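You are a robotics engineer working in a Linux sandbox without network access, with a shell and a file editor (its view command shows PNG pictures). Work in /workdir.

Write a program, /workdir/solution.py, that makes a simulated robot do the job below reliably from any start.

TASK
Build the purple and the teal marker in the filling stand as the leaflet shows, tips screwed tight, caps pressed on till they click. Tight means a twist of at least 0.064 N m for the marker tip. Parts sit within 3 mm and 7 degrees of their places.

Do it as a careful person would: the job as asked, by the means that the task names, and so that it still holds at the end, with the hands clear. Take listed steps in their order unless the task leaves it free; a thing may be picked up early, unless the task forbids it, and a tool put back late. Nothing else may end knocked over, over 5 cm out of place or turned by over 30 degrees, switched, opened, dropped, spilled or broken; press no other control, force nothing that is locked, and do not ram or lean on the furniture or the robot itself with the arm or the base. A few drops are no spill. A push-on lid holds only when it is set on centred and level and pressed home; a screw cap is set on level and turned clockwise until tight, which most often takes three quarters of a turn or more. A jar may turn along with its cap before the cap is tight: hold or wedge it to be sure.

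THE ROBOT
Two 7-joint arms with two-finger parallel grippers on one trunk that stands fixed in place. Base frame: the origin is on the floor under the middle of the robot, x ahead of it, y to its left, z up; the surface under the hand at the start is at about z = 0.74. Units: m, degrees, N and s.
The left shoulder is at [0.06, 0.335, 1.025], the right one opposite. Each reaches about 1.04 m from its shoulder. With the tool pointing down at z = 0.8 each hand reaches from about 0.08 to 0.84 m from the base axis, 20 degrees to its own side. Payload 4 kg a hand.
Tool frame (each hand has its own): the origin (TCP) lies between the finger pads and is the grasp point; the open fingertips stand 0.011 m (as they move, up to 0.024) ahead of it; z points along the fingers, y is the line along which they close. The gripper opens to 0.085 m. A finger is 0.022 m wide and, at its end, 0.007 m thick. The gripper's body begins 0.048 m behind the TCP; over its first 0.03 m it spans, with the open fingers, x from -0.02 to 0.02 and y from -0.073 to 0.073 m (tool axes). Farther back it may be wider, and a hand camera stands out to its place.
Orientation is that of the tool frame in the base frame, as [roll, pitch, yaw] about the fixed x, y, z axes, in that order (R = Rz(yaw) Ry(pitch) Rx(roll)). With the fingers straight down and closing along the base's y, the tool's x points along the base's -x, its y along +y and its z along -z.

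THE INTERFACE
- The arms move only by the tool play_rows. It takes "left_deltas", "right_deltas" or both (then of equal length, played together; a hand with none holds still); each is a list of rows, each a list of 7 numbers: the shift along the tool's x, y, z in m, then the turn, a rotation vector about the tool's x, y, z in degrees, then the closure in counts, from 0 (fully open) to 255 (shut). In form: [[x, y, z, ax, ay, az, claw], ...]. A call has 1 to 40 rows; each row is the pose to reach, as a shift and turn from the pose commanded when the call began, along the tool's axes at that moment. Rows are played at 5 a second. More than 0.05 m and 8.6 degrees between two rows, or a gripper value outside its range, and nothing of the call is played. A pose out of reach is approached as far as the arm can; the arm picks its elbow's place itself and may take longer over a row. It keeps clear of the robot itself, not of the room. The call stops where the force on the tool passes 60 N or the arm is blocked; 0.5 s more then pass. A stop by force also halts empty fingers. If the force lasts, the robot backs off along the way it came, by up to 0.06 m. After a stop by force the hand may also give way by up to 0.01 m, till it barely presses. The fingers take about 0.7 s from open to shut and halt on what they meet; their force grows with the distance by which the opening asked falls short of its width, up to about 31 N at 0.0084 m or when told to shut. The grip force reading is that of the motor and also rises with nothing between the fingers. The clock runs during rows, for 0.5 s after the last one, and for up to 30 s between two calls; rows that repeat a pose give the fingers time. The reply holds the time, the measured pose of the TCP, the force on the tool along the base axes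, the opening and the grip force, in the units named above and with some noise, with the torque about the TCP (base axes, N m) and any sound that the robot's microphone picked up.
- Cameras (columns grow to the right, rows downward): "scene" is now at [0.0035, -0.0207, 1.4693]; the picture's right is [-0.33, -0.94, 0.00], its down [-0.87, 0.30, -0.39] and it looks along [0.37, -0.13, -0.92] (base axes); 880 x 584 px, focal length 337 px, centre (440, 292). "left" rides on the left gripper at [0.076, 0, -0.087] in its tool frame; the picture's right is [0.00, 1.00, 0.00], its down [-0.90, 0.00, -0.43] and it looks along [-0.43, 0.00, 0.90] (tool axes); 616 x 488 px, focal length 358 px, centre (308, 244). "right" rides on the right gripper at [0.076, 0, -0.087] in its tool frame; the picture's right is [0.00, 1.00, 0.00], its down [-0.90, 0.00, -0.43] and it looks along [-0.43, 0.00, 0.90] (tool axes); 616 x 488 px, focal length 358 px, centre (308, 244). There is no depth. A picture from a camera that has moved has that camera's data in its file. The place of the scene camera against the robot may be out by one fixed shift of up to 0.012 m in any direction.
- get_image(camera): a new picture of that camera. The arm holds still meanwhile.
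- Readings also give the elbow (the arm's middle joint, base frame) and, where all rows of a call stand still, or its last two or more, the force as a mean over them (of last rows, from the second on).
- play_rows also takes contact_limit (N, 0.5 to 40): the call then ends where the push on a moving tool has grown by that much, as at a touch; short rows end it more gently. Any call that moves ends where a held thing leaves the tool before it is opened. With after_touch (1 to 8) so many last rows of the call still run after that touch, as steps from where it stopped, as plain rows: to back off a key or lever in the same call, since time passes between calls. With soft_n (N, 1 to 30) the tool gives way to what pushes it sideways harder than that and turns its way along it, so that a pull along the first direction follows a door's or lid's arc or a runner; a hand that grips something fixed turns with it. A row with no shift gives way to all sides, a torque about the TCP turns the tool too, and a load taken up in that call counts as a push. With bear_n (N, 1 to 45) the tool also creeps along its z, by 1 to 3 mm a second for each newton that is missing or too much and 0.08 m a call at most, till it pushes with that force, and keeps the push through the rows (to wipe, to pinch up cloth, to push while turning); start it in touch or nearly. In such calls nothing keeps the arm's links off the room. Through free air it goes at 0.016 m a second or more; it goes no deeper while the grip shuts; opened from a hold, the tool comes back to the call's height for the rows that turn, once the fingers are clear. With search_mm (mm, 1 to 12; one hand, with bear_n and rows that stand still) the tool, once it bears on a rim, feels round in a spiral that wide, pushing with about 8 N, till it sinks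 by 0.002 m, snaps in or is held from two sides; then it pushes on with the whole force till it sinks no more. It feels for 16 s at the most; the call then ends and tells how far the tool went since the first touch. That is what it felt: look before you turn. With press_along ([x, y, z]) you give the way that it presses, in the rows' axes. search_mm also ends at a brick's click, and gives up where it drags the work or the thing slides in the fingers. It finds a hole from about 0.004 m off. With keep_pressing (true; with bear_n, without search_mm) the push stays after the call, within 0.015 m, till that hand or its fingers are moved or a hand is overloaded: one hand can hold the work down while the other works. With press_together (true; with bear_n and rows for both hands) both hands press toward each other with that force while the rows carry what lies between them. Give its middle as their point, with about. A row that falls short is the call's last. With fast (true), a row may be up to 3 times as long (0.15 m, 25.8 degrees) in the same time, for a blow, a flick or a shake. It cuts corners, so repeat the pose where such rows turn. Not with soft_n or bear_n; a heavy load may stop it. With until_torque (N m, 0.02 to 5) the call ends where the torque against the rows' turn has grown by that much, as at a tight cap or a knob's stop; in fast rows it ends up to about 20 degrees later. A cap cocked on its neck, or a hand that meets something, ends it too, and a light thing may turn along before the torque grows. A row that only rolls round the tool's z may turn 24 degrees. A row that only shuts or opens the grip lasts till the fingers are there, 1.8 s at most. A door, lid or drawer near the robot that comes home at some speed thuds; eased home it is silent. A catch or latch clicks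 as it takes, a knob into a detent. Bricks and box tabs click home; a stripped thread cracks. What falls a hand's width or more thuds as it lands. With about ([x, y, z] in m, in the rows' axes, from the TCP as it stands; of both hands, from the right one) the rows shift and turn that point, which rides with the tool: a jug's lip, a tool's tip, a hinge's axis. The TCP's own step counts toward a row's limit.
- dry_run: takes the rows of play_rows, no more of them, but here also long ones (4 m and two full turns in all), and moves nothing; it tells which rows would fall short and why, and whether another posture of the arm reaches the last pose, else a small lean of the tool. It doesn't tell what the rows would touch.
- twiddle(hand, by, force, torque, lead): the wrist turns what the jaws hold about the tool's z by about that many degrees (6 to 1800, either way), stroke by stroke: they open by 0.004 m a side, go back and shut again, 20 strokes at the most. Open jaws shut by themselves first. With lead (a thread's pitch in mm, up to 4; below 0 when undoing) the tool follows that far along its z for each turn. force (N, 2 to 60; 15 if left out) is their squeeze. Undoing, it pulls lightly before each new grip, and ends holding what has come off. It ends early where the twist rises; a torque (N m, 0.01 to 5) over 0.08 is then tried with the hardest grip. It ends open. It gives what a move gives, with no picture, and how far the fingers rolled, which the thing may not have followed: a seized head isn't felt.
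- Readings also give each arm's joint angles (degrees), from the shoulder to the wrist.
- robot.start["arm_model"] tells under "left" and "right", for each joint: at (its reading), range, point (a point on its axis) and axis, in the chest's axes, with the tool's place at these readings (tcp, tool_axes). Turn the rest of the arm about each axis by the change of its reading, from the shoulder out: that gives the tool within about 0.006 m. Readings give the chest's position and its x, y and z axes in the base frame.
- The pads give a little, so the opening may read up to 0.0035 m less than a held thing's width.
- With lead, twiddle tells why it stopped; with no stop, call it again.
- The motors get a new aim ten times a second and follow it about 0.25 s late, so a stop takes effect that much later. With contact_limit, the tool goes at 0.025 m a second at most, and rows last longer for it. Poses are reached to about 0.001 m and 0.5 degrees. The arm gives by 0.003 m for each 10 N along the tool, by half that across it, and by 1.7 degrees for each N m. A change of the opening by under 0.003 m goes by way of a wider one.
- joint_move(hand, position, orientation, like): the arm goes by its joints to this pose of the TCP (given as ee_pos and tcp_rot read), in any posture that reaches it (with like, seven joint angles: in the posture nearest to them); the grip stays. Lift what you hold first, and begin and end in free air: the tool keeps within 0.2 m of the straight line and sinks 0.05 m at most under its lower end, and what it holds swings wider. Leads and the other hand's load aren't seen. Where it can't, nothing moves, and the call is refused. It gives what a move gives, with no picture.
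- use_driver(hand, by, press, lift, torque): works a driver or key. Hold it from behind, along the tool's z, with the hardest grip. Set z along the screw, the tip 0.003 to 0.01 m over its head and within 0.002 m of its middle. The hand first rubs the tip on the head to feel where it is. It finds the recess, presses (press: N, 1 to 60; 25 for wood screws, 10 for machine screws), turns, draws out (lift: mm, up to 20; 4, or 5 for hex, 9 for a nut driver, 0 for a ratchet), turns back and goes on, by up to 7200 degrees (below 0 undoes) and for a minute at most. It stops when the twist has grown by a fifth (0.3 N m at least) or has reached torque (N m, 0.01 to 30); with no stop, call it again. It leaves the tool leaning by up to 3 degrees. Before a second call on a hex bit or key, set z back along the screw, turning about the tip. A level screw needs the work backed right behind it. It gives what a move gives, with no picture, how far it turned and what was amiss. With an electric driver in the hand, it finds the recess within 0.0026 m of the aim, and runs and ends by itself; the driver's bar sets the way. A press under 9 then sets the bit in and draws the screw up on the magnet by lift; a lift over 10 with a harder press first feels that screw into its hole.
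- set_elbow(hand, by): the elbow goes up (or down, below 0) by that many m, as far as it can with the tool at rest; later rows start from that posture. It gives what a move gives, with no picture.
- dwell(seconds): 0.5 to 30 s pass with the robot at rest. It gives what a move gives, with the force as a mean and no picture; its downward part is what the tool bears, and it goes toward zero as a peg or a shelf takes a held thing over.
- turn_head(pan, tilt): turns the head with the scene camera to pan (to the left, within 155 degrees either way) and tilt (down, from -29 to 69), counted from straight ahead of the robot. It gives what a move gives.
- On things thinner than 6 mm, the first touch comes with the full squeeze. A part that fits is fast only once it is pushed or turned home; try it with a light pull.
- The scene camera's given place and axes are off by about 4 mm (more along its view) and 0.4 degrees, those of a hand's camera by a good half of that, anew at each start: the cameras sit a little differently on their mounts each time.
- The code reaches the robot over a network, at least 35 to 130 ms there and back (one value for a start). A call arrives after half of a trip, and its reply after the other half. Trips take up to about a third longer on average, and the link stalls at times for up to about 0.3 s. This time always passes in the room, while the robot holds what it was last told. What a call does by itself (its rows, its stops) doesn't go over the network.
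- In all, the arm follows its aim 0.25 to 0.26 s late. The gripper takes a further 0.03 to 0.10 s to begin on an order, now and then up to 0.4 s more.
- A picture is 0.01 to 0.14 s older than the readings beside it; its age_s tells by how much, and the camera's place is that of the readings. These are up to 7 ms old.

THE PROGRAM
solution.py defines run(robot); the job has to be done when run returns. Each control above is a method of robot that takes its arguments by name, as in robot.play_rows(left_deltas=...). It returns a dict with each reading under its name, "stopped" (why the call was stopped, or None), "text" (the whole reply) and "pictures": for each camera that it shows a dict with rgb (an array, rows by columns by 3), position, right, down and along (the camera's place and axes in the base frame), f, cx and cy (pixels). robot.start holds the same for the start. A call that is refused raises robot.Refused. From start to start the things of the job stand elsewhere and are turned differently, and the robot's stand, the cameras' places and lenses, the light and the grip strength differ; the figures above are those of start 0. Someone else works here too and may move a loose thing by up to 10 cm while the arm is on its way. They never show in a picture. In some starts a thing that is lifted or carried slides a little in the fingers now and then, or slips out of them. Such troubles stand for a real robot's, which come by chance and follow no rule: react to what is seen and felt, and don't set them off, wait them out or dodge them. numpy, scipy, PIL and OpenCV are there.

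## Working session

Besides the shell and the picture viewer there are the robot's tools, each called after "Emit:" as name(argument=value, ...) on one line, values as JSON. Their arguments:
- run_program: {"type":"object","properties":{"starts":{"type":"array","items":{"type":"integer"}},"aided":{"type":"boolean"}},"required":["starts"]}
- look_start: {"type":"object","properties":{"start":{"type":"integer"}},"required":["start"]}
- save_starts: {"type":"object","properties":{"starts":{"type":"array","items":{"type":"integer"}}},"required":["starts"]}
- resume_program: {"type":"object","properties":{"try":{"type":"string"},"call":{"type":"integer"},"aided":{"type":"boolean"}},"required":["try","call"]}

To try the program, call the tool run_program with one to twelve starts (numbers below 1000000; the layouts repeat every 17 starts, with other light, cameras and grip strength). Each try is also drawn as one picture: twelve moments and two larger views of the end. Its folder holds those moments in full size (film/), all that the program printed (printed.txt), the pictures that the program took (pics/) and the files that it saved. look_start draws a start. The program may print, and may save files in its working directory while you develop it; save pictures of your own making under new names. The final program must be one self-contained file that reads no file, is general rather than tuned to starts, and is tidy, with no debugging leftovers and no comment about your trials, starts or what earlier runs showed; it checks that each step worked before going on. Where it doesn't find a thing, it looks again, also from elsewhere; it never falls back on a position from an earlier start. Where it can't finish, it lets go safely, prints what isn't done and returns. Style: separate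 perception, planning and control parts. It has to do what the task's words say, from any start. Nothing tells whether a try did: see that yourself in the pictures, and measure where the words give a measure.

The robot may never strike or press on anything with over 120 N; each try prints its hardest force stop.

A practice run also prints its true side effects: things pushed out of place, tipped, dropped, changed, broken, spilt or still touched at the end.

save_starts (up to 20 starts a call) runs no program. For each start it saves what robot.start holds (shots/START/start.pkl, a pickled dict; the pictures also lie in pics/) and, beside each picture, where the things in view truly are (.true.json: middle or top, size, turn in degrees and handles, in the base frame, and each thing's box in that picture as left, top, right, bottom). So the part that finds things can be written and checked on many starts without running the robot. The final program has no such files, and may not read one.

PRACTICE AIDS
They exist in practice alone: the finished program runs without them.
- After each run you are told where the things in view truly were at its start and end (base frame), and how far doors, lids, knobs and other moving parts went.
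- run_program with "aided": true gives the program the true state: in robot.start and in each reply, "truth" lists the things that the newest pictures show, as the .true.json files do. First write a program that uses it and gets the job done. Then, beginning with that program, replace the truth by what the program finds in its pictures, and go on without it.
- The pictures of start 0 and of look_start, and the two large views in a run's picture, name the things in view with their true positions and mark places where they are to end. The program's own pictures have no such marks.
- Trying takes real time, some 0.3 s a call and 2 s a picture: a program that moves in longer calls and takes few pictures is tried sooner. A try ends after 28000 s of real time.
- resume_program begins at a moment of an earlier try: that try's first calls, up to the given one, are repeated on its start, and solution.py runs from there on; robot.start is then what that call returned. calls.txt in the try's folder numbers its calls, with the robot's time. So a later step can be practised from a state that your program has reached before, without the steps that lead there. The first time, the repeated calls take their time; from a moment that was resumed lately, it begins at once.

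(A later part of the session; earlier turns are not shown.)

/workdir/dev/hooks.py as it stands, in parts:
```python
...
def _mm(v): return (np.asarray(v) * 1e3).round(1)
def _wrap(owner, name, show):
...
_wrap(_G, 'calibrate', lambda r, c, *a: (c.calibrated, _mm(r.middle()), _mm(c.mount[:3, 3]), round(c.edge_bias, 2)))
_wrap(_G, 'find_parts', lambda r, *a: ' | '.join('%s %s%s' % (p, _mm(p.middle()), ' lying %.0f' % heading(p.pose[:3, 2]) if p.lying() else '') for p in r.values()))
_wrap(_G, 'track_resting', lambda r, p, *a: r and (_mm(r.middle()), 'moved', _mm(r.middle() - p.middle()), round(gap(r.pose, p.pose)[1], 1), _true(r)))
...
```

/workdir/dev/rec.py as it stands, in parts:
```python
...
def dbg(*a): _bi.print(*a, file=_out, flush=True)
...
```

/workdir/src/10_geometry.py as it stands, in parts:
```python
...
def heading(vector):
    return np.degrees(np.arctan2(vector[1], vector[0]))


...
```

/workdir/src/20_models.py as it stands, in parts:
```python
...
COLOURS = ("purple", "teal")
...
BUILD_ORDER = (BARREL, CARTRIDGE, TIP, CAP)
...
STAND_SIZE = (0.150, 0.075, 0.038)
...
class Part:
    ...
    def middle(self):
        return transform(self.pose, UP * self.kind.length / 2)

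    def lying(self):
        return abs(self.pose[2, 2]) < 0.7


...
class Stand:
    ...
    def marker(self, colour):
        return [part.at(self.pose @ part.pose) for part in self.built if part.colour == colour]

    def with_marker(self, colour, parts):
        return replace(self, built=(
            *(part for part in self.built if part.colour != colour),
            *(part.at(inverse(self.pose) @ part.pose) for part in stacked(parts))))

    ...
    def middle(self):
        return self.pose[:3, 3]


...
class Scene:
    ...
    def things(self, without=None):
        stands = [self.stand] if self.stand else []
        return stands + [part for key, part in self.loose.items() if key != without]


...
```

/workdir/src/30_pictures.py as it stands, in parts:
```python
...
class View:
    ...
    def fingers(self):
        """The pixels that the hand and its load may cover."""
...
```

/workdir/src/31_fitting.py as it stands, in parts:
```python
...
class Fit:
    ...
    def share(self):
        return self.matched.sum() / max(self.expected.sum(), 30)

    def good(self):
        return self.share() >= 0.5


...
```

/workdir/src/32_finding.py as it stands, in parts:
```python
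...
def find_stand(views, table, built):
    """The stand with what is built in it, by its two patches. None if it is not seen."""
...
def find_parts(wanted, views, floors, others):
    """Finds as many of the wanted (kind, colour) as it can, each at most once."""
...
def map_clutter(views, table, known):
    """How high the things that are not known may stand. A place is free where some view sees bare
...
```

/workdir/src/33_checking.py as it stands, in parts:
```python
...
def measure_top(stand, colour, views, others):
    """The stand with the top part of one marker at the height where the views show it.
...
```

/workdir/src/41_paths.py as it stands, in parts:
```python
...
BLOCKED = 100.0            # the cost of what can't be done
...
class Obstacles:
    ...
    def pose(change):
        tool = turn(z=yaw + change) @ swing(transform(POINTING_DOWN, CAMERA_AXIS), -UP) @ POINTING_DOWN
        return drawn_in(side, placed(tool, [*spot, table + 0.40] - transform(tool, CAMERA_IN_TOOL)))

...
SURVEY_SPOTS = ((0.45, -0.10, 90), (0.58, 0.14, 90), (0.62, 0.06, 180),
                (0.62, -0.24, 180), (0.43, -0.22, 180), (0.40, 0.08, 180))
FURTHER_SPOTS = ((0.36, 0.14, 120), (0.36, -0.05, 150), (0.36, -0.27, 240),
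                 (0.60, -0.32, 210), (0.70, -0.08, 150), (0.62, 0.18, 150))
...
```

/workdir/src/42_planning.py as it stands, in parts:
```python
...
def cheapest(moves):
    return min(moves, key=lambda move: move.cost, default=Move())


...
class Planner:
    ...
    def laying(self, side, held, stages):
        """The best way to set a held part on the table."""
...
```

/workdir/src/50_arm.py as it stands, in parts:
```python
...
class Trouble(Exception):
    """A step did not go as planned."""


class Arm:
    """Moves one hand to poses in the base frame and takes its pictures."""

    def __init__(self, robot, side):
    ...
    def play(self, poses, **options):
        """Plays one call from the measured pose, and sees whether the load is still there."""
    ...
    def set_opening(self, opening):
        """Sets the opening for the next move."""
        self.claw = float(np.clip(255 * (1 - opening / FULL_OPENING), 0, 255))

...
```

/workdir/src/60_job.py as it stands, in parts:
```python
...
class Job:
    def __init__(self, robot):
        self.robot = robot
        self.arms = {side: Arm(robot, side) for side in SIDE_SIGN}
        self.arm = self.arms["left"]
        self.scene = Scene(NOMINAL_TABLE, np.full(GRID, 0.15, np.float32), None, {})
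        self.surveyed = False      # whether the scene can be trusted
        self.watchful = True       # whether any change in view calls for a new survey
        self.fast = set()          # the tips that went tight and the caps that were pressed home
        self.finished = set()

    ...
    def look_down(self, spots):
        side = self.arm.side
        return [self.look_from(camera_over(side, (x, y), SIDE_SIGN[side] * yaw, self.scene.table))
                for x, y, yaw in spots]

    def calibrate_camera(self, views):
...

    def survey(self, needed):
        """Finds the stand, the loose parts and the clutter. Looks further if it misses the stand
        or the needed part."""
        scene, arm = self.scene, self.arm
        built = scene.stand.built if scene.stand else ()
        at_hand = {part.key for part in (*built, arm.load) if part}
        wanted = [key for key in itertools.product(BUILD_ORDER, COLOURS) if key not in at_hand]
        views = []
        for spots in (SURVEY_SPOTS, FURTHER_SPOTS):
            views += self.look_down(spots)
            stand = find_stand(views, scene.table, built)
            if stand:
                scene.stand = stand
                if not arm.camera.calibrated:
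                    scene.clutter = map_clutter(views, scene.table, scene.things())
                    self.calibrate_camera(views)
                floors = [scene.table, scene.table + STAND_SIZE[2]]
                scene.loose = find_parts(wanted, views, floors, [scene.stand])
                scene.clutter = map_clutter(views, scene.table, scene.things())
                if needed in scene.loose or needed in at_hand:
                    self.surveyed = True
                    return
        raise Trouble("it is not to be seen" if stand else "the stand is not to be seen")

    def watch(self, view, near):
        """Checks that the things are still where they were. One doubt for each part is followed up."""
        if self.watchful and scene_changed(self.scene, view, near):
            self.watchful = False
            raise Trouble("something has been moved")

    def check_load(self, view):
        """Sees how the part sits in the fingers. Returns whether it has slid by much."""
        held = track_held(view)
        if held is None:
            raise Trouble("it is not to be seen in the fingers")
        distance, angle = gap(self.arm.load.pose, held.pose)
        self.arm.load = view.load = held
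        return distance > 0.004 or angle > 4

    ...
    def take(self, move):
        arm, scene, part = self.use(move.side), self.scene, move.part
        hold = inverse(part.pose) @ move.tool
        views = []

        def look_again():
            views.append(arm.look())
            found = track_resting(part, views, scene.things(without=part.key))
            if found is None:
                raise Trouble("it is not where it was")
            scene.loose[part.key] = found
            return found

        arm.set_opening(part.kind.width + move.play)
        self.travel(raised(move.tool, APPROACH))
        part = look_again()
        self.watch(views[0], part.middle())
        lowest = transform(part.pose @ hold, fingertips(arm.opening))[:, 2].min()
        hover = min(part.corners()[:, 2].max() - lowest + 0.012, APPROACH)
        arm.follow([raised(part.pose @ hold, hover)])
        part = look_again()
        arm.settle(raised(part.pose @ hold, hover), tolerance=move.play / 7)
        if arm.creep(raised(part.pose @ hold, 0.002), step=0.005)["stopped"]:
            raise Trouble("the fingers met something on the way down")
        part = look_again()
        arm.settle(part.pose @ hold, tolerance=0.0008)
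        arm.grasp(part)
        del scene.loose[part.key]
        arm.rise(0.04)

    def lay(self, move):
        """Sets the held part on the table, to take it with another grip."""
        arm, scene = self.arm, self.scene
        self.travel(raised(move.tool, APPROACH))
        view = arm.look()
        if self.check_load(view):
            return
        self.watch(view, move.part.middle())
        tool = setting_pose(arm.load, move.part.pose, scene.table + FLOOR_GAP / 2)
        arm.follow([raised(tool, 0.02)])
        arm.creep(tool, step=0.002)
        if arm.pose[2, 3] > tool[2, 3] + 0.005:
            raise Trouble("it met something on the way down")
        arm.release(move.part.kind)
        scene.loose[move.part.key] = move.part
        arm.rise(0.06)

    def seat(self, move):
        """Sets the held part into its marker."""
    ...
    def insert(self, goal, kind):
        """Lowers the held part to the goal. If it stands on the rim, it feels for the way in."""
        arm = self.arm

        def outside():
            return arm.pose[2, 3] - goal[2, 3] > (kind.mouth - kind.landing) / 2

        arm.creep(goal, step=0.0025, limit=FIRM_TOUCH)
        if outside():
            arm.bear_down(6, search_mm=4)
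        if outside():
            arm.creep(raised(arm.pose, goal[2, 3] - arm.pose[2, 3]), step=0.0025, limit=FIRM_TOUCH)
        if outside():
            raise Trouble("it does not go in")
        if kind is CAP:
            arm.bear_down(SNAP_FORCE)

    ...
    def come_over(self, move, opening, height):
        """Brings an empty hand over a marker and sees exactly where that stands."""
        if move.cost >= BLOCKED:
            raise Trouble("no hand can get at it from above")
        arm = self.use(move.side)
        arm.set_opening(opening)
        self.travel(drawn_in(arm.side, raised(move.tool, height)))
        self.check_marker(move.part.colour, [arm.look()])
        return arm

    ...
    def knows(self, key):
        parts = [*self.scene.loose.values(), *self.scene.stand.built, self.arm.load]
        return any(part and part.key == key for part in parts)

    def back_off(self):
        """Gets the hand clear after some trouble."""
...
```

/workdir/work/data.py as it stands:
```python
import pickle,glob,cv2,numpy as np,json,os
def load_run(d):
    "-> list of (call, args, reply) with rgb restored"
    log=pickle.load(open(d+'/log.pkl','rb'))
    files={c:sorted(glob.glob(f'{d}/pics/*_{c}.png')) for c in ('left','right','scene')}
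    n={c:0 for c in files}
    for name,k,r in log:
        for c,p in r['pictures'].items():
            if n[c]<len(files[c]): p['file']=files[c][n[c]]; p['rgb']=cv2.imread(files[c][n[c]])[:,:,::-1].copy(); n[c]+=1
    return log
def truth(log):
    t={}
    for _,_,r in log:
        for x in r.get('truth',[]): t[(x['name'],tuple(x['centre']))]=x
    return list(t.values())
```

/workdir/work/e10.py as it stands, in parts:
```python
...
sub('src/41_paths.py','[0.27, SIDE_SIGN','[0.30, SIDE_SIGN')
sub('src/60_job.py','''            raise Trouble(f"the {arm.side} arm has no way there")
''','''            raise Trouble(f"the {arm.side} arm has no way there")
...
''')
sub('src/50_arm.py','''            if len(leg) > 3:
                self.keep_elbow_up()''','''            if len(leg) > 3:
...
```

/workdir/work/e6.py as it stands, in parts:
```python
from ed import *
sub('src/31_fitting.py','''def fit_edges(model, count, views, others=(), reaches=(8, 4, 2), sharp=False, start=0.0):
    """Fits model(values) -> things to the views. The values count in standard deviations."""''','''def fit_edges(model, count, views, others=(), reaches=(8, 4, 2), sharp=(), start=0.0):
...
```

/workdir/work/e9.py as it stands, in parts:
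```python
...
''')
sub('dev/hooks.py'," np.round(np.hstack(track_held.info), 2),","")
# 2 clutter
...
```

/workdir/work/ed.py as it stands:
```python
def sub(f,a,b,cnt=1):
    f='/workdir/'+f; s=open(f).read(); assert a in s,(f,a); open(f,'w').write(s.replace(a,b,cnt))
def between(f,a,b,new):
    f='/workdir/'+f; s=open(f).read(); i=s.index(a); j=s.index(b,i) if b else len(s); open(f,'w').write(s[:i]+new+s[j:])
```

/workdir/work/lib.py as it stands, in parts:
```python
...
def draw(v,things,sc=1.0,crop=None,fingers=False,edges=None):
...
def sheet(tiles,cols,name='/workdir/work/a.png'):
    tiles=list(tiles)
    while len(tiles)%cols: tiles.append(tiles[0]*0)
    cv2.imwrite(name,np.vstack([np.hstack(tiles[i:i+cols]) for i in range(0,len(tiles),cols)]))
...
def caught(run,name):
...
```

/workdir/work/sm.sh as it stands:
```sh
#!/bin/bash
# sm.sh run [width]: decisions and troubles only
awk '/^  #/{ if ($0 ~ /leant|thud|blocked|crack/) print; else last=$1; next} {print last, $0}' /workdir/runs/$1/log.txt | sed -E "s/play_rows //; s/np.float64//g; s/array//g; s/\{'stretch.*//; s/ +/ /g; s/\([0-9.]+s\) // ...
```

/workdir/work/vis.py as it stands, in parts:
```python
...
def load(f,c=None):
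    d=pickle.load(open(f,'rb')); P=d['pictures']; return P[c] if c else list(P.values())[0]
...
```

```bash
cd /workdir/work && cat > e11.py <<'EOF'
from ed import *
sub('src/31_fitting.py','''        return self.share() >= 0.5
''','''        return self.share() >= 0.5 and np.all(self.matched + 10 >= 0.3 * self.expected)
''')
sub('src/50_arm.py','''    """A step did not go as planned."""
''','''    """A step did not go as planned."""


class BadGrip(Trouble):
    """It is in doubt how a part sits in the fingers."""
''')
sub('src/60_job.py','raise Trouble("it is not to be seen in the fingers")','raise BadGrip("it is not to be seen in the fingers")')
sub('src/60_job.py','raise Trouble("it does not go in")','raise BadGrip("it does not go in")')
sub('src/60_job.py','''        if self.check_load(view):
            return
        self.watch(view, move.part.middle())
''','''        with suppress(BadGrip):
            if self.check_load(view):
                return
        self.watch(view, move.part.middle())
''')
sub('src/60_job.py','tool[2, 3] + 0.005:','tool[2, 3] + 0.012:')
sub('src/60_job.py','''        self.fast = set() ''','''        self.bad_grip = False      # whether the held part had better be laid down and taken anew
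        self.fast = set() ''')
sub('src/60_job.py','''        del scene.loose[part.key]
''','''        del scene.loose[part.key]
        self.bad_grip = False
''')
sub('src/60_job.py','''        if move.cost >= BLOCKED:
            raise Trouble("there is no room for the hand")
''','''        if arm.load and self.bad_grip:
            move = cheapest([planner.laying(arm.side, arm.load, planner.stages),
                             replace(move, cost=move.cost + BLOCKED / 2)])
        if move.cost >= BLOCKED:
            raise Trouble("there is no room for the hand")
''')
sub('src/60_job.py','''                self.surveyed = False
                self.back_off()
''','''                self.bad_grip |= isinstance(trouble, BadGrip)
                self.surveyed = isinstance(trouble, BadGrip)
                self.back_off()
''')
between('src/60_job.py','    def survey(self','    def watch(self','''    def survey(self, needed):
        """Finds the stand, the loose parts and the clutter. Looks further if it misses the stand
        or the needed part."""
        scene, arm = self.scene, self.arm
        views, stand = [], None
        for spots in (SURVEY_SPOTS, FURTHER_SPOTS):
            views += self.look_down(spots)
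            stand = find_stand(views, scene.table, scene.stand.built if scene.stand else ())
            if stand is None:
                continue
            scene.stand, scene.loose = stand, {}
            if not arm.camera.calibrated:
                scene.clutter = map_clutter(views, scene.table, scene.things())
                self.calibrate_camera(views)
            if not self.knows(needed):
                scene.stand = find_on_marker(needed, views, scene.stand) or scene.stand
            wanted = [key for key in itertools.product(BUILD_ORDER, COLOURS) if not self.knows(key)]
            floors = [scene.table, scene.table + STAND_SIZE[2]]
            scene.loose = find_parts(wanted, views, floors, [scene.stand])
            scene.clutter = map_clutter(views, scene.table, scene.things())
            if self.knows(needed):
                self.surveyed = True
                return
        raise Trouble("it is not to be seen" if stand else "the stand is not to be seen")

''')
open('/workdir/src/33_checking.py','a').write('''

def find_on_marker(key, views, stand):
    """The stand with a part that has dropped into its place. None if it has not."""
    kind, colour = key
    stand = stand.with_marker(colour, [*stand.marker(colour), stand.seat(kind, colour)])
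    return measure_top(stand, colour, views, ())
''')
open('/workdir/dev/drop.py','w').write('''
# ---- development only: practise the recovery by letting go of each part once ----
_dropped = set(); _t0 = Job.travel
def _travel(self, goal):
    _t0(self, goal)
    arm = self.arm
    if arm.load and arm.load.key not in _dropped and arm.load.kind.name in DROP_KINDS:
        _dropped.add(arm.load.key); dbg('-- DROP', arm.load, _mm((arm.pose @ arm.load.pose)[:3, 3]))
        arm.set_opening(arm.opening + 0.015); arm.play([arm.pose] * 3)
Job.travel = _travel
DROP_KINDS = ('barrel', 'cartridge', 'tip', 'cap')
MAX_TROUBLES = 5
''')
sub('dev/hooks.py',"_wrap(_G, 'find_parts', lambda r, *a: ' | '.join('%s %s%s' % (p, _mm(p.middle()), ' lying %.0f' % heading(p.pose[:3, 2]) if p.lying() else '') for p in r.values()))",
"_wrap(_G, 'find_parts', lambda r, w, *a: ' | '.join('%s %s%s' % (p, _mm(p.middle()).round().astype(int), ' lying %.0f' % heading(p.pose[:3, 2]) if p.lying() else '') for p in r.values()) + ''.join(' MISSING %s %s' % (k[1], k[0].name) for k in w if k not in r))")
EOF
python e11.py; cd ..; work/build.sh dev/rec.py dev/hooks.py; cd work; python p1.py | cut -c1-250
```

```text
2066 solution.py
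{'name': 'filling stand', 'centre': [0.428, 0.077, 0.759], 'size': [0.15, 0.075, 0.038], 'yaw': 178.0, 'tilt': 0, 'foot_top_z': [0.74, 0.778], 'box': [520, 0, 616, 151]}
0 1s bar l55 9.6 | bar l90 8.7> | bar l-55 2.5 | car l12 0.1 | car l12 0.1 | tip l24 0.4 | scr l 0.0 | tip l12 0.3 | scr l 0.7 | cap l12 0.1 | cap l24 1.5
1 1s bar r-55 3.9 | bar r55 2.3 | car r12 0.1 | car r12 0.6 | tip r0 0.0 | scr r 0.0 | tip r-12 0.1 | scr r 0.7 | cap r12 0.1 | cap r24 0.4
2 1s bar r90 12.6> | bar l-55 3.9 | bar l90 7.9> | bar l-55 1.9 | car l12 0.1 | car l12 0.1 | tip l24 0.4 | scr l 0.0 | tip l12 0.1 | scr l 0.7 | cap l24 1.0 | cap l12 0.1
3 1s bar r90 8.1> | bar r55 1.4 | bar r70 7.7> | bar r55 1.4 | car r12 0.9 | car r-35 0.9 | tip r-12 0.1 | scr r 0.0 | tip r0 0.0 | scr r 0.7 | cap r35 0.8 | cap r0 0.0
4 1s bar r90 9.7> | bar r-55 2.8 | bar r90 14.2> | bar r-55 2.8 | car r12 0.1 | car r12 0.1 | tip r0 0.0 | scr r 0.0 | tip r0 0.0 | scr r 0.7 | cap r-12 0.1 | cap r12 0.1
5 1s bar r90 16.9> | bar r55 3.7 | bar r90 10.5> | bar l-55 4.0 | car l12 0.1 | car l12 0.1 | tip l0 0.0 | scr l 0.0 | tip l0 0.0 | scr l 0.7 | cap l24 0.4 | cap l12 0.1
6 1s bar r90 10.9> | bar r-55 2.8 | bar r90 10.5> | bar r55 2.0 | car r-35 0.9 | car r-35 1.1 | tip r12 0.1 | scr r 0.0 | tip r-35 1.0 | scr r 0.7 | cap r0 0.0 | cap r0 0.0
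7 1s bar l-55 3.9 | bar l90 10.0> | bar r55 3.6 | car r12 0.1 | car r12 0.6 | tip r12 0.1 | scr r 0.6 | tip r0 0.0 | scr r 0.7 | cap r12 0.1 | cap r-12 0.1
8 1s bar r70 10.6> | bar l-55 3.9 | bar l90 7.9> | bar l-55 1.9 | car l12 0.1 | car l12 0.1 | tip l12 0.4 | scr l 0.0 | tip l0 0.0 | scr l 0.7 | cap l24 0.4 | cap l0 0.0
9 1s bar r70 11.5> | bar l-55 3.2 | bar l90 7.8> | bar l-55 1.8 | car l0 0.0 | car l0 0.0 | tip l12 0.4 | scr l 0.0 | tip l12 0.1 | scr l 0.7 | cap l24 1.0 | cap l12 0.1
10 1s bar r90 11.6> | bar l-55 3.2 | bar r90 9.7> | bar l55 3.1 | car l12 0.1 | car l12 0.1 | tip l12 0.1 | scr l 0.0 | tip l12 0.2 | scr l 0.7 | cap l-12 0.1 | cap l35 1.3
11 1s bar r110 10.1> | bar r55 1.5 | bar r110 10.7> | bar l-55 3.4 | car l12 0.1 | car l12 0.1 | tip l12 0.1 | scr l 0.0 | tip r0 1.5 | scr r 0.7 | cap r0 0.0 | cap r45 2.1
12 1s bar r90 10.2> | bar r-55 2.5 | bar r90 10.4> | bar l-55 3.7 | car l12 0.1 | car l12 0.1 | tip l24 0.5 | scr l 0.0 | tip l24 0.4 | scr l 0.7 | cap l12 0.1 | cap l24 0.6
13 2s bar r90 18.2> | bar r-55 8.0> | bar r-12 0.1 | bar r90 12.0> | bar r-55 2.7 | car r12 0.5 | car r-35 0.9 | tip r0 0.0 | scr r 0.0 | tip r0 0.0 | scr r 0.7 | cap r0 0.0 | cap r0 0.0
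14 1s bar l-55 8.6 | bar l90 7.8> | bar l-55 1.8 | car l12 0.1 | car l12 0.1 | tip l24 0.5 | scr l 0.0 | tip l0 0.0 | scr l 0.7 | cap l-12 0.2 | cap l24 0.5
15 1s bar r55 15.6> | bar l-45 5.5 | bar l90 12.4> | bar l-55 4.0 | car l0 0.0 | car l0 0.0 | tip l-35 0.8 | scr l 0.0 | tip l0 0.1 | scr l 0.7 | cap l24 0.5 | cap l12 0.2
16 1s bar r90 8.0> | bar r55 1.8 | bar r55 7.1> | bar r0 0.0 | car r12 0.1 | car r12 0.2 | tip r12 0.1 | scr r 0.0 | tip r0 0.0 | scr r 0.7 | cap l-24 1.9 | cap l24 1.1
```

Emit:
run_program(starts=[3,5,8,9,10,11,12,13], aided=true)

```text
start 3: the program ran to its end; ended at 780 s after 384 calls; force stops 0; side effects: none; picture: runs/017_start3/film.png
truly, at the start (base frame, m): filling stand middle [0.516, 0.06, 0.759], turned -58.0 degrees; marker barrel middle [0.635, -0.074, 0.751], turned -83.0 degrees; ink cartridge middle [0.686, 0.054, 0.79], turned -69.0 degrees; marker barrel middle [0.609, -0.159, 0.751], turned -123.0 degrees; ink cartridge middle [0.666, 0.106, 0.79], turned -69.0 degrees; marker tip middle [0.449, -0.096, 0.767], turned -88.0 degrees; marker cap middle [0.765, -0.093, 0.756], turned 100.0 degrees; marker tip middle [0.56, -0.067, 0.767], turned 158.0 degrees; marker cap middle [0.659, -0.251, 0.756], turned 55.0 degrees; communion board middle [0.6, 0.295, 0.752], turned -90.0 degrees; cartridge block middle [0.676, 0.08, 0.754], turned -69.0 degrees; communion cup middle [0.725, 0.25, 0.759], turned -90.0 degrees; communion cup middle [0.73, 0.185, 0.759], turned -90.0 degrees; communion cup middle [0.73, 0.315, 0.759], turned -90.0 degrees; communion cup middle [0.725, 0.38, 0.759], turned -90.0 degrees; flask cap middle [0.565, 0.485, 0.748], turned 90.0 degrees
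truly, at the end (base frame, m): filling stand middle [0.513, 0.058, 0.759], turned -66.0 degrees; marker barrel middle [0.497, 0.095, 0.791], turned -66.0 degrees; marker barrel middle [0.529, 0.022, 0.791], turned 24.0 degrees; marker tip middle [0.497, 0.095, 0.852], turned -80.0 degrees; marker cap middle [0.497, 0.095, 0.869], turned 86.0 degrees; marker tip middle [0.529, 0.022, 0.852], turned 152.0 degrees; marker cap middle [0.529, 0.022, 0.869], turned -8.0 degrees; communion board middle [0.6, 0.295, 0.752], turned -90.0 degrees; flask cap middle [0.565, 0.485, 0.748], turned 90.0 degrees
purple cap: it slipped out of the fingers
Both markers are built.

start 5: the program ran to its end; ended at 677 s after 316 calls; force stops 0; side effects: none; picture: runs/017_start5/film.png
truly, at the start (base frame, m): filling stand middle [0.53, 0.051, 0.759], turned 102.0 degrees; marker barrel middle [0.532, -0.06, 0.751], turned -94.0 degrees; ink cartridge middle [0.637, -0.026, 0.79], turned -89.0 degrees; marker barrel middle [0.637, -0.147, 0.751], turned -83.0 degrees; ink cartridge middle [0.636, 0.03, 0.79], turned -89.0 degrees; marker tip middle [0.678, 0.135, 0.767], turned -54.0 degrees; marker cap middle [0.709, -0.007, 0.756], turned 38.0 degrees; marker tip middle [0.502, -0.123, 0.767], turned -35.0 degrees; marker cap middle [0.496, -0.176, 0.756], turned 10.0 degrees; communion board middle [0.55, 0.295, 0.752], turned -90.0 degrees; cartridge block middle [0.636, 0.002, 0.754], turned -89.0 degrees; communion cup middle [0.68, 0.185, 0.759], turned -90.0 degrees; communion cup middle [0.675, 0.25, 0.759], turned -90.0 degrees; communion cup middle [0.68, 0.315, 0.759], turned -90.0 degrees; communion cup middle [0.675, 0.38, 0.759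], turned -90.0 degrees; flask cap middle [0.515, 0.485, 0.748], turned 90.0 degrees
truly, at the end (base frame, m): filling stand middle [0.529, 0.051, 0.759], turned 101.0 degrees; marker barrel middle [0.537, 0.011, 0.791], turned 12.0 degrees; marker barrel middle [0.522, 0.09, 0.791], turned 12.0 degrees; ink cartridge middle [0.522, 0.09, 0.804], turned -121.0 degrees; marker tip middle [0.537, 0.011, 0.852], turned -43.0 degrees; marker cap middle [0.537, 0.011, 0.869], turned -35.0 degrees; marker tip middle [0.522, 0.09, 0.852], turned -24.0 degrees; marker cap middle [0.522, 0.09, 0.869], turned 6.0 degrees; communion board middle [0.55, 0.295, 0.752], turned -90.0 degrees; flask cap middle [0.515, 0.485, 0.748], turned 90.0 degrees; juice flask middle [0.605, 0.485, 0.779], turned -90.0 degrees
Both markers are built.

start 8: the program ran to its end; ended at 820 s after 409 calls; force stops 0; side effects: none; picture: runs/017_start8/film.png
truly, at the start (base frame, m): filling stand middle [0.469, 0.019, 0.759], turned -9.0 degrees; marker barrel middle [0.569, -0.089, 0.751], turned -86.0 degrees; ink cartridge middle [0.68, 0.012, 0.79], turned -88.0 degrees; marker barrel middle [0.439, -0.147, 0.751], turned -81.0 degrees; ink cartridge middle [0.678, 0.068, 0.79], turned -88.0 degrees; marker tip middle [0.587, -0.171, 0.767], turned 103.0 degrees; marker cap middle [0.552, -0.225, 0.756], turned -16.0 degrees; marker tip middle [0.614, 0.131, 0.767], turned -111.0 degrees; marker cap middle [0.608, 0.032, 0.756], turned -27.0 degrees; communion board middle [0.55, 0.295, 0.752], turned -90.0 degrees; communion cup middle [0.68, 0.185, 0.759], turned -90.0 degrees; communion cup middle [0.675, 0.25, 0.759], turned -90.0 degrees; cartridge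 block middle [0.679, 0.04, 0.754], turned -88.0 degrees; communion cup middle [0.68, 0.315, 0.759], turned -90.0 degrees; marker leaflet middle [0.856, -0.153, 0.873], turned -92.0 degrees; communion cup middle [0.675, 0.38, 0.759], turned -90.0 degrees
truly, at the end (base frame, m): filling stand middle [0.469, 0.021, 0.759], turned -12.0 degrees; marker barrel middle [0.43, 0.029, 0.791], turned 168.0 degrees; marker barrel middle [0.509, 0.013, 0.791], turned 168.0 degrees; marker tip middle [0.43, 0.029, 0.852], turned 46.0 degrees; marker cap middle [0.43, 0.029, 0.869], turned 93.0 degrees; marker tip middle [0.509, 0.013, 0.852], turned -153.0 degrees; marker cap middle [0.509, 0.013, 0.869], turned -129.0 degrees; communion board middle [0.55, 0.295, 0.752], turned -90.0 degrees; flask cap middle [0.515, 0.485, 0.748], turned 90.0 degrees; juice flask middle [0.605, 0.485, 0.779], turned -90.0 degrees
teal barrel: it is not where it was
purple barrel: something has been moved
Both markers are built.

start 9: the program ran to its end; ended at 774 s after 400 calls; force stops 0; side effects: none; picture: runs/017_start9/film.png
truly, at the start (base frame, m): filling stand middle [0.44, 0.089, 0.759], turned -17.0 degrees; marker barrel middle [0.475, -0.012, 0.751], turned -101.0 degrees; ink cartridge middle [0.583, 0.005, 0.79], turned -82.0 degrees; marker barrel middle [0.508, -0.123, 0.751], turned -90.0 degrees; ink cartridge middle [0.575, 0.06, 0.79], turned -82.0 degrees; marker tip middle [0.573, -0.185, 0.767], turned 163.0 degrees; marker cap middle [0.699, -0.162, 0.756], turned 175.0 degrees; marker tip middle [0.645, 0.026, 0.767], turned 81.0 degrees; marker cap middle [0.617, -0.094, 0.756], turned 5.0 degrees; communion board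 middle [0.55, 0.295, 0.752], turned -90.0 degrees; communion cup middle [0.675, 0.25, 0.759], turned -90.0 degrees; communion cup middle [0.68, 0.185, 0.759], turned -90.0 degrees; communion cup middle [0.68, 0.315, 0.759], turned -90.0 degrees; cartridge block middle [0.579, 0.033, 0.754], turned -82.0 degrees; communion cup middle [0.675, 0.38, 0.759], turned -90.0 degrees; juice flask middle [0.605, 0.485, 0.779], turned -90.0 degrees
truly, at the end (base frame, m): filling stand middle [0.438, 0.086, 0.759], turned -24.0 degrees; marker barrel middle [0.402, 0.102, 0.791], turned -24.0 degrees; marker barrel middle [0.5, -0.12, 0.75], turned -90.0 degrees; ink cartridge middle [0.574, 0.062, 0.79], turned -83.0 degrees; marker tip middle [0.402, 0.102, 0.852], turned 94.0 degrees; marker cap middle [0.402, 0.102, 0.869], turned 125.0 degrees; marker tip middle [0.645, 0.026, 0.767], turned 81.0 degrees; marker cap middle [0.617, -0.094, 0.756], turned 5.0 degrees; communion board middle [0.55, 0.295, 0.752], turned -90.0 degrees; flask cap middle [0.515, 0.485, 0.748], turned 90.0 degrees; juice flask middle [0.605, 0.485, 0.779], turned -90.0 degrees
teal barrel: it slipped out of the fingers
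teal barrel: the stand is not where it was
teal barrel: the stand is not where it was
teal barrel: the stand is not where it was
Not done: teal barrel, teal cartridge, teal tip, teal cap.

start 10: the program ran to its end; ended at 870 s after 433 calls; force stops 0; side effects: none; picture: runs/017_start10/film.png
truly, at the start (base frame, m): filling stand middle [0.492, 0.05, 0.759], turned -22.0 degrees; marker barrel middle [0.51, -0.049, 0.751], turned -83.0 degrees; ink cartridge middle [0.661, 0.067, 0.79], turned -119.0 degrees; marker barrel middle [0.64, -0.141, 0.751], turned -66.0 degrees; ink cartridge middle [0.688, 0.116, 0.79], turned -119.0 degrees; marker tip middle [0.554, -0.112, 0.767], turned 46.0 degrees; marker cap middle [0.305, -0.037, 0.756], turned -105.0 degrees; marker tip middle [0.662, -0.062, 0.767], turned -129.0 degrees; marker cap middle [0.731, -0.167, 0.756], turned 119.0 degrees; communion board middle [0.55, 0.295, 0.752], turned -90.0 degrees; communion cup middle [0.68, 0.185, 0.759], turned -90.0 degrees; communion cup middle [0.675, 0.25, 0.759], turned -90.0 degrees; cartridge block middle [0.675, 0.092, 0.754], turned -119.0 degrees; communion cup middle [0.68, 0.315, 0.759], turned -90.0 degrees; communion cup middle [0.675, 0.38, 0.759], turned -90.0 degrees; brass cross middle [0.69, 0.445, 0.792], turned -90.0 degrees
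truly, at the end (base frame, m): filling stand middle [0.491, 0.045, 0.759], turned -32.0 degrees; marker barrel middle [0.458, 0.067, 0.791], turned 148.0 degrees; marker barrel middle [0.525, 0.024, 0.791], turned 147.0 degrees; marker tip middle [0.458, 0.067, 0.852], turned 29.0 degrees; marker cap middle [0.458, 0.067, 0.869], turned 178.0 degrees; marker tip middle [0.525, 0.024, 0.852], turned -177.0 degrees; marker cap middle [0.525, 0.024, 0.869], turned -169.0 degrees; communion board middle [0.55, 0.295, 0.752], turned -90.0 degrees; flask cap middle [0.515, 0.485, 0.748], turned 90.0 degrees; juice flask middle [0.605, 0.485, 0.779], turned -90.0 degrees
teal barrel: the stand is not where it was
purple barrel: there is no room for the hand
purple cap: the stand is not where it was
Both markers are built.

start 11: the program ran to its end; ended at 777 s after 365 calls; force stops 0; side effects: none; picture: runs/017_start11/film.png
truly, at the start (base frame, m): filling stand middle [0.5, 0.058, 0.759], turned -55.0 degrees; marker barrel middle [0.705, -0.063, 0.751], turned -95.0 degrees; ink cartridge middle [0.672, 0.065, 0.79], turned -74.0 degrees; marker barrel middle [0.656, -0.015, 0.751], turned -90.0 degrees; ink cartridge middle [0.657, 0.119, 0.79], turned -74.0 degrees; marker tip middle [0.589, -0.081, 0.767], turned 102.0 degrees; marker cap middle [0.67, -0.236, 0.756], turned -98.0 degrees; marker tip middle [0.685, -0.297, 0.767], turned 135.0 degrees; marker cap middle [0.784, 0.103, 0.756], turned 48.0 degrees; communion board middle [0.6, 0.295, 0.752], turned -90.0 degrees; cartridge block middle [0.665, 0.092, 0.754], turned -74.0 degrees; communion cup middle [0.73, 0.185, 0.759], turned -90.0 degrees; communion cup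 middle [0.725, 0.25, 0.759], turned -90.0 degrees
truly, at the end (base frame, m): filling stand middle [0.499, 0.057, 0.759], turned -60.0 degrees; marker barrel middle [0.479, 0.092, 0.791], turned 120.0 degrees; marker barrel middle [0.52, 0.022, 0.791], turned -60.0 degrees; ink cartridge middle [0.519, 0.022, 0.804], turned -108.0 degrees; marker tip middle [0.479, 0.092, 0.852], turned 102.0 degrees; marker cap middle [0.479, 0.092, 0.869], turned 113.0 degrees; marker tip middle [0.52, 0.022, 0.852], turned -14.0 degrees; marker cap middle [0.52, 0.022, 0.869], turned 123.0 degrees; communion board middle [0.6, 0.295, 0.752], turned -90.0 degrees; flask cap middle [0.565, 0.485, 0.748], turned 90.0 degrees
purple barrel: it slipped out of the fingers
teal barrel: it is not where it was
Both markers are built.

start 12: the program ran to its end; ended at 560 s after 316 calls; force stops 0; side effects: mk ink teal is still touched; picture: runs/017_start12/film.png
truly, at the start (base frame, m): filling stand middle [0.506, 0.093, 0.759], turned 4.0 degrees; marker barrel middle [0.468, 0.004, 0.751], turned -62.0 degrees; ink cartridge middle [0.645, -0.003, 0.79], turned -80.0 degrees; marker barrel middle [0.696, -0.082, 0.751], turned -90.0 degrees; ink cartridge middle [0.635, 0.052, 0.79], turned -80.0 degrees; marker tip middle [0.62, -0.18, 0.767], turned 45.0 degrees; marker cap middle [0.706, 0.036, 0.756], turned 35.0 degrees; marker tip middle [0.732, 0.087, 0.767], turned -71.0 degrees; marker cap middle [0.672, -0.176, 0.756], turned 21.0 degrees; communion board middle [0.6, 0.295, 0.752], turned -90.0 degrees; cartridge block middle [0.64, 0.025, 0.754], turned -80.0 degrees
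truly, at the end (base frame, m): filling stand middle [0.506, 0.093, 0.759], turned 4.0 degrees; marker barrel middle [0.466, 0.09, 0.791], turned 4.0 degrees; ink cartridge middle [0.645, -0.003, 0.79], turned -79.0 degrees; marker barrel middle [0.546, 0.096, 0.791], turned 4.0 degrees; ink cartridge middle [0.292, -0.329, 1.018], turned -108.0 degrees; marker tip middle [0.62, -0.18, 0.767], turned 45.0 degrees; marker cap middle [0.706, 0.036, 0.756], turned 35.0 degrees; marker tip middle [0.732, 0.087, 0.767], turned -71.0 degrees; marker cap middle [0.672, -0.176, 0.756], turned 21.0 degrees; communion board middle [0.6, 0.295, 0.752], turned -90.0 degrees; flask cap middle [0.565, 0.485, 0.748], turned 90.0 degrees
purple barrel: it is not on its marker
purple barrel: it is not on its marker
purple barrel: it is not on its marker
purple barrel: it is not on its marker
teal barrel: it is not where it was
teal cartridge: the stand is not where it was
teal cartridge: the stand is not where it was
teal cartridge: the stand is not where it was
teal cartridge: the stand is not where it was
Not done: purple barrel, purple cartridge, teal cartridge, purple tip, teal tip, purple cap, teal cap.

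start 13: the program ran to its end; ended at 493 s after 305 calls; force stops 0; side effects: none; picture: runs/017_start13/film.png
truly, at the start (base frame, m): filling stand middle [0.633, -0.271, 0.759], turned 139.0 degrees; marker barrel middle [0.676, -0.009, 0.751], turned -99.0 degrees; ink cartridge middle [0.652, 0.068, 0.79], turned -91.0 degrees; marker barrel middle [0.614, -0.157, 0.751], turned -97.0 degrees; ink cartridge middle [0.652, 0.124, 0.79], turned -91.0 degrees; marker tip middle [0.546, 0.044, 0.767], turned 95.0 degrees; marker cap middle [0.546, -0.019, 0.756], turned 3.0 degrees; marker tip middle [0.64, -0.076, 0.767], turned -60.0 degrees; marker cap middle [0.587, 0.013, 0.756], turned 98.0 degrees; communion board middle [0.6, 0.295, 0.752], turned -90.0 degrees; cartridge block middle [0.652, 0.096, 0.754], turned -91.0 degrees; communion cup middle [0.73, 0.185, 0.759], turned -90.0 degrees; communion cup middle [0.725, 0.25, 0.759], turned -90.0 degrees; communion cup middle [0.73, 0.315, 0.759], turned -90.0 degrees; communion cup middle [0.725, 0.38, 0.759], turned -90.0 degrees; flask cap middle [0.565, 0.485, 0.748], turned 90.0 degrees
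truly, at the end (base frame, m): filling stand middle [0.633, -0.271, 0.759], turned 139.0 degrees; marker barrel middle [0.676, -0.009, 0.751], turned -99.0 degrees; ink cartridge middle [0.652, 0.068, 0.79], turned -91.0 degrees; marker barrel middle [0.614, -0.157, 0.751], turned -97.0 degrees; ink cartridge middle [0.652, 0.124, 0.79], turned -91.0 degrees; marker tip middle [0.546, 0.044, 0.767], turned 95.0 degrees; marker cap middle [0.546, -0.019, 0.756], turned 3.0 degrees; marker tip middle [0.64, -0.076, 0.767], turned -60.0 degrees; marker cap middle [0.587, 0.013, 0.756], turned 98.0 degrees; communion board middle [0.6, 0.295, 0.752], turned -90.0 degrees; flask cap middle [0.565, 0.485, 0.748], turned 90.0 degrees
purple barrel: the right arm has no way there
purple barrel: the stand is not where it was
purple barrel: the right arm has no way there
purple barrel: the stand is not where it was
teal barrel: the right arm has no way there
teal barrel: the stand is not where it was
teal barrel: the right arm has no way there
teal barrel: the stand is not where it was
Not done: purple barrel, teal barrel, purple cartridge, teal cartridge, purple tip, teal tip, purple cap, teal cap.
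```

```bash
cd /workdir
work/sm.sh 017_start13 200 | head -12; echo; work/sm.sh 017_start9 190 | sed -n '/teal barrel/,$p' | head -32
```

```text
#5 == survey purple barrel
#20 * find_stand [846.4 -180.2 778. ] -94.7
#33 * calibrate False [841.3 -183.8 774.2] [76.2 -0.5 -87.2] 0.35
#33 == survey purple barrel
#48 * find_stand None
#63 * find_stand [639. -272.5 778. ] 139.1
#67 >>> purple barrel: the right arm has no way there
#69 == survey purple barrel
#85 * find_stand [846.2 -180.4 778. ] -94.5
#98 * calibrate False [841. -183.7 774.9] [76.2 -0.5 -87.2] 0.34
#98 >>> purple barrel: the stand is not where it was
#101 == survey purple barrel

#34 * find_parts teal barrel [508 -123 750] lying -0 | teal cap [616 -94 756] | purple barrel [475 -12 750] lying -11 | purple cap [699 -161 756] | purple cartridge [582 5 789] | teal tip [6
#34 == take cost 9.0 right teal barrel tool [511.3 -122.7 767.9] yaw 180 tilt 20 lean 70 spin None lying True 
#39 * track_resting [508. -122.9 749.8] moved [-0.1 -0.2 0. ] 0.0 TRUE-EST [-0. -0.1 1.2] tilt 90/90
#41 * track_resting [508.2 -122.9 749.8] moved [0.2 0. 0. ] 0.1 TRUE-EST [-0.2 -0.1 1.2] tilt 90/90
#44 * track_resting [508.3 -122.8 749.8] moved [0. 0.1 0. ] 0.0 TRUE-EST [-0.3 -0.2 1.2] tilt 90/90
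#47 == lay cost 8.7 right teal barrel tool [450.9 -136.6 768.1] yaw -90 tilt 20 lean 70 spin None lying True 
 #48 t=87.2 r 9 [0.4819 -0.1287 0.8851] [-179.9 14.8 43.3] F [-0.1 0.2 -0.4] w 0.0 J [42 42 26 81 -12 75 27] E [0.27 -0.14 1.34] stopped in row 9 right hand: the held thing left the tool [he
#49 >>> teal barrel: it slipped out of the fingers
#51 == survey teal barrel
#66 * find_stand [439.3 89. 777.3] -16.7
#66 * fit_marker [0. -0.1 0. ] 0.04 seat [477.7 77.3] [80 49 64 0 68 83] [144 72 130 0 68 133]
#66 * measure_top None
#66 * find_parts teal cap [616 -94 756] | teal barrel [504 -87 750] lying 4 | purple barrel [475 -12 750] lying -11 | purple cap [698 -161 756] | purple cartridge [582 5 789] | teal tip [645
#66 == take cost 9.0 right teal barrel tool [507.1 -86.5 767.9] yaw -176 tilt 20 lean 70 spin None lying True 
#68 * track_resting [504.3 -86.8 749.8] moved [0.3 -0. 0. ] 0.0 TRUE-EST [-0.3 -0.2 0.2] tilt 90/90
#70 * track_resting [504.2 -86.7 749.8] moved [-0.1 0.1 0. ] 0.0 TRUE-EST [-0.2 -0.3 0.2] tilt 90/90
#72 * track_resting [504.2 -86.7 749.8] moved [-0. -0. 0.] 0.1 TRUE-EST [-0.2 -0.3 0.2] tilt 90/90
#75 == lay cost 8.7 right teal barrel tool [450.9 -136.3 767.6] yaw -90 tilt 20 lean 70 spin None lying True 
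#79 * track_held foot [-37.8 0.1 32.9] moved [0.1 0.1 0.2] [-0. 0.1 -0.1] TRUE-EST [-1.2 -0.3 -1.3] tilt 90/90
#83 == take cost 2.7 right teal barrel tool [450.9 -124.1 767.5] yaw -90 tilt 35 lean 55 spin None lying True 
#85 * track_resting [453.2 -139.8 749.8] moved [2.3 0.2 0. ] 0.0 TRUE-EST [-0.2 0.8 0.2] tilt 90/90
#87 * track_resting [453.1 -139.8 749.8] moved [-0.1 0. 0. ] 0.1 TRUE-EST [-0.1 0.8 0.2] tilt 90/90
#90 * track_resting [453.1 -139.8 749.8] moved [-0. 0. 0.] 0.1 TRUE-EST [-0.1 0.8 0.2] tilt 90/90
#93 == seat cost 1.9 right teal barrel tool [460.3 82.7 806.1] yaw 163 tilt 55 lean 55 spin 180 
#97 * track_held foot [-37.8 0.1 48.5] moved [-0.2 0.1 -0.1] [0. -0.1 -0. ] TRUE-EST [0.4 0.2 -0.6] tilt 0/0
#97 * fit_marker [0. 0. 0.] 0.0 seat [477.7 77.6] [0] [0]
#97 >>> teal barrel: the stand is not where it was
#98 == survey teal barrel
#115 * find_stand [439.3 89. 777.3] -16.6
#115 * find_parts teal cap [616 -94 756] | purple barrel [475 -12 750] lying -11 | purple cap [698 -162 756] | purple cartridge [582 5 789] | teal tip [645 26 767] | purple tip [573 -184 767
#115 == seat cost 1.9 right teal barrel tool [460.4 82.8 806.1] yaw 163 tilt 55 lean 55 spin 180 
#117 * track_held foot [-43.6 0. 51.6] moved [-5.8 -0.1 3.1] [-0. -3. -0.] TRUE-EST [-1.7 0.3 1.7] tilt 3/3
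```

```bash
cd /workdir && work/sm.sh 017_start12 170 | cut -c1-170 | grep -v "track_resting\|find_parts" | head -70
```

```text
#4 == survey purple barrel
#18 * find_stand [507.7 94.6 778. ] 3.9
#30 * calibrate True [506. 93. 777.9] [73.8 -1.5 -87.2] 0.41
#30 * fit_marker [-0.2 0. 0. ] 0.04 seat [466. 90.4] [50 27 49 8 48 42] [143 78 138 8 78 134]
#30 * measure_top None
#30 == take cost 10.2 right purple barrel tool [446.2 -7.8 766.2] yaw -152 tilt 0 lean 90 spin None lying True 
#44 == lay cost 8.6 right purple barrel tool [487.8 -42.3 766.9] yaw 135 tilt 0 lean 90 spin None lying True 
#48 * track_held foot [-18.3 0.3 16.7] moved [-0.2 0.3 0.2] [-0. -0.2 0.3] TRUE-EST [-0.2 -0.4 -0.6] tilt 90/90
#52 == take cost 2.6 right purple barrel tool [516.7 -71.3 768.1] yaw -45 tilt 35 lean -55 spin None lying True 
#66 == seat cost 0.6 right purple barrel tool [467.2 72.4 806.8] yaw 94 tilt 55 lean -55 spin 90 
#71 * track_held foot [37.6 0. 49.2] moved [-0.3 0. 0.6] [0. -0.1 -0.1] TRUE-EST [0.3 -0.1 -0.1] tilt 0/0
#71 * fit_marker [0.1 -0.1 0. ] 0.03 seat [466.1 90.3] [168] [217]
#77 * track_held foot [37.5 0.2 49.4] moved [-0.1 0.1 0.2] [-0. -0. 0.1] TRUE-EST [0.3 -0.3 -0.4] tilt 0/0
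#77 * fit_marker [0. -0.1 0. ] 0.1 seat [466.2 90.3] [173 181] [217 204]
#78 -- insert goal [467.5 71.5 807. ] off [0.2 -0.6 33. ]
#79 -- inserted off [-0.1 0.5 0.5]
#81 == inspect purple barrel
#87 * fit_marker [-0.2 0.2 0. ] 0.35 seat [466.3 90. ] [146 75] [261 197]
#87 * measure_top None
#87 >>> purple barrel: it is not on its marker
#89 == survey purple barrel
#102 * find_stand [505.7 93.1 777.9] 3.8
#102 * fit_marker [0.3 -0.5 0. ] 0.47 seat [466. 90.] [75 36 72 0 53 69] [140 76 135 0 83 136]
#102 * measure_top over seat -2.8 TRUE-EST [-0. -0. 2.9] tilt 0/0
#102 == inspect purple barrel
#107 * fit_marker [0. 0.1 0. ] 0.18 seat [466.2 89.9] [139 93] [272 201]
#107 * measure_top None
#107 >>> purple barrel: it is not on its marker
#109 == survey purple barrel
#124 * find_stand [505.8 93. 777.9] 3.8
#124 * fit_marker [0.3 -0.3 0. ] 0.29 seat [466.1 90.1] [79 28 59 14 54 76] [140 73 135 14 82 137]
#124 * measure_top over seat -2.3 TRUE-EST [-0.1 -0.1 2.4] tilt 0/0
#124 == inspect purple barrel
#130 * fit_marker [-0. 0.2 0. ] 0.08 seat [466.1 90.3] [127 80] [267 200]
#130 * measure_top None
#130 >>> purple barrel: it is not on its marker
#132 == survey purple barrel
#147 * find_stand [505.9 93. 777.9] 3.8
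#147 * fit_marker [0.4 -0.5 0. ] 0.45 seat [466.3 90. ] [81 32 68 10 49 82] [140 68 136 19 80 136]
#147 * measure_top over seat -2.9 TRUE-EST [-0.3 0. 3. ] tilt 0/0
#147 == inspect purple barrel
#153 * fit_marker [0.1 0.2 0. ] 0.27 seat [466.7 90. ] [127 103] [267 201]
#153 * measure_top None
#153 >>> purple barrel: it is not on its marker
#155 == survey teal barrel
#168 * find_stand [506.1 92.9 777.9] 3.8
#168 * fit_marker [0. -0.3 0. ] 0.29 seat [546. 95.2] [52 32 48 12 48 55] [139 101 131 18 78 146]
#168 * measure_top None
#168 == take cost 11.0 right teal barrel tool [694. -82. 766.2] yaw 180 tilt 0 lean 90 spin None lying True 
#178 == lay cost 10.3 right teal barrel tool [449.2 -118.3 766.7] yaw 135 tilt 0 lean 90 spin None lying True 
#180 * track_held foot [-40.9 0. 16. ] moved [-0.3 0. -0.2] [0. -0.2 -0. ] TRUE-EST [0.5 0.4 -0. ] tilt 90/90
#185 == take cost 3.9 right teal barrel tool [462.2 -131.3 768.1] yaw 135 tilt 35 lean 55 spin None lying True 
#189 >>> teal barrel: it is not where it was
#191 == survey teal barrel
#208 * find_stand [505.9 92.8 777.9] 3.7
#208 * fit_marker [-0.1 0. 0. ] 0.07 seat [545.8 95.4] [57 46 42 13 55 56] [136 103 130 13 79 145]
#208 * measure_top None
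#208 == take cost 5.9 right teal barrel tool [522.1 -187.4 768.1] yaw 133 tilt 35 lean 55 spin None lying True 
#221 == seat cost 3.1 right teal barrel tool [547.1 76.8 806.7] yaw -86 tilt 55 lean 55 spin 270 
#228 * track_held foot [-37.7 -0.2 48.7] moved [-0.4 -0.2 -0.3] [0. -0.5 0.1] TRUE-EST [0.7 0. -1. ] tilt 0/1
#228 * fit_marker [-0.6 0.3 0. ] 0.16 seat [545.2 95.8] [35] [55]
#232 * track_held foot [-37.8 -0.2 48.7] moved [-0. 0. -0.1] [-0. -0.2 0. ] TRUE-EST [0.4 -0.2 -0.3] tilt 0/0
#232 * fit_marker [0.1 -0.7 0. ] 0.07 seat [545.3 95.1] [34 21] [55 43]
#235 -- insert goal [546.7 76.3 806.6] off [0. -0.1 32.6]
#236 -- inserted off [-0.2 0.2 0. ]
#238 == inspect teal barrel
#244 * fit_marker [0.4 0.4 0. ] 0.49 seat [546.1 95.1] [88 99] [157 217]
#244 * measure_top over seat -0.1 TRUE-EST [-0.1 0.9 0.2] tilt 0/0
#244 == take cost 0.1 right teal cartridge tool [632.8 51.1 834.2] yaw -150 tilt 12 lean 12 spin None 
#256 == seat cost 0.0 right teal cartridge tool [543.7 95.6 863.1] yaw 168 tilt 12 lean 12 spin 165 
```

```bash
cd /workdir/work && cat > t34.py <<'EOF'
from lib import *
T=[]
c=caught('017_start13','find_stand'); V=c[0][1][0]
T+=[draw(v,[c[2][2]],0.8) for v in V]
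sheet(T,3)
EOF
python t34.py
```

```text
(no output)
```

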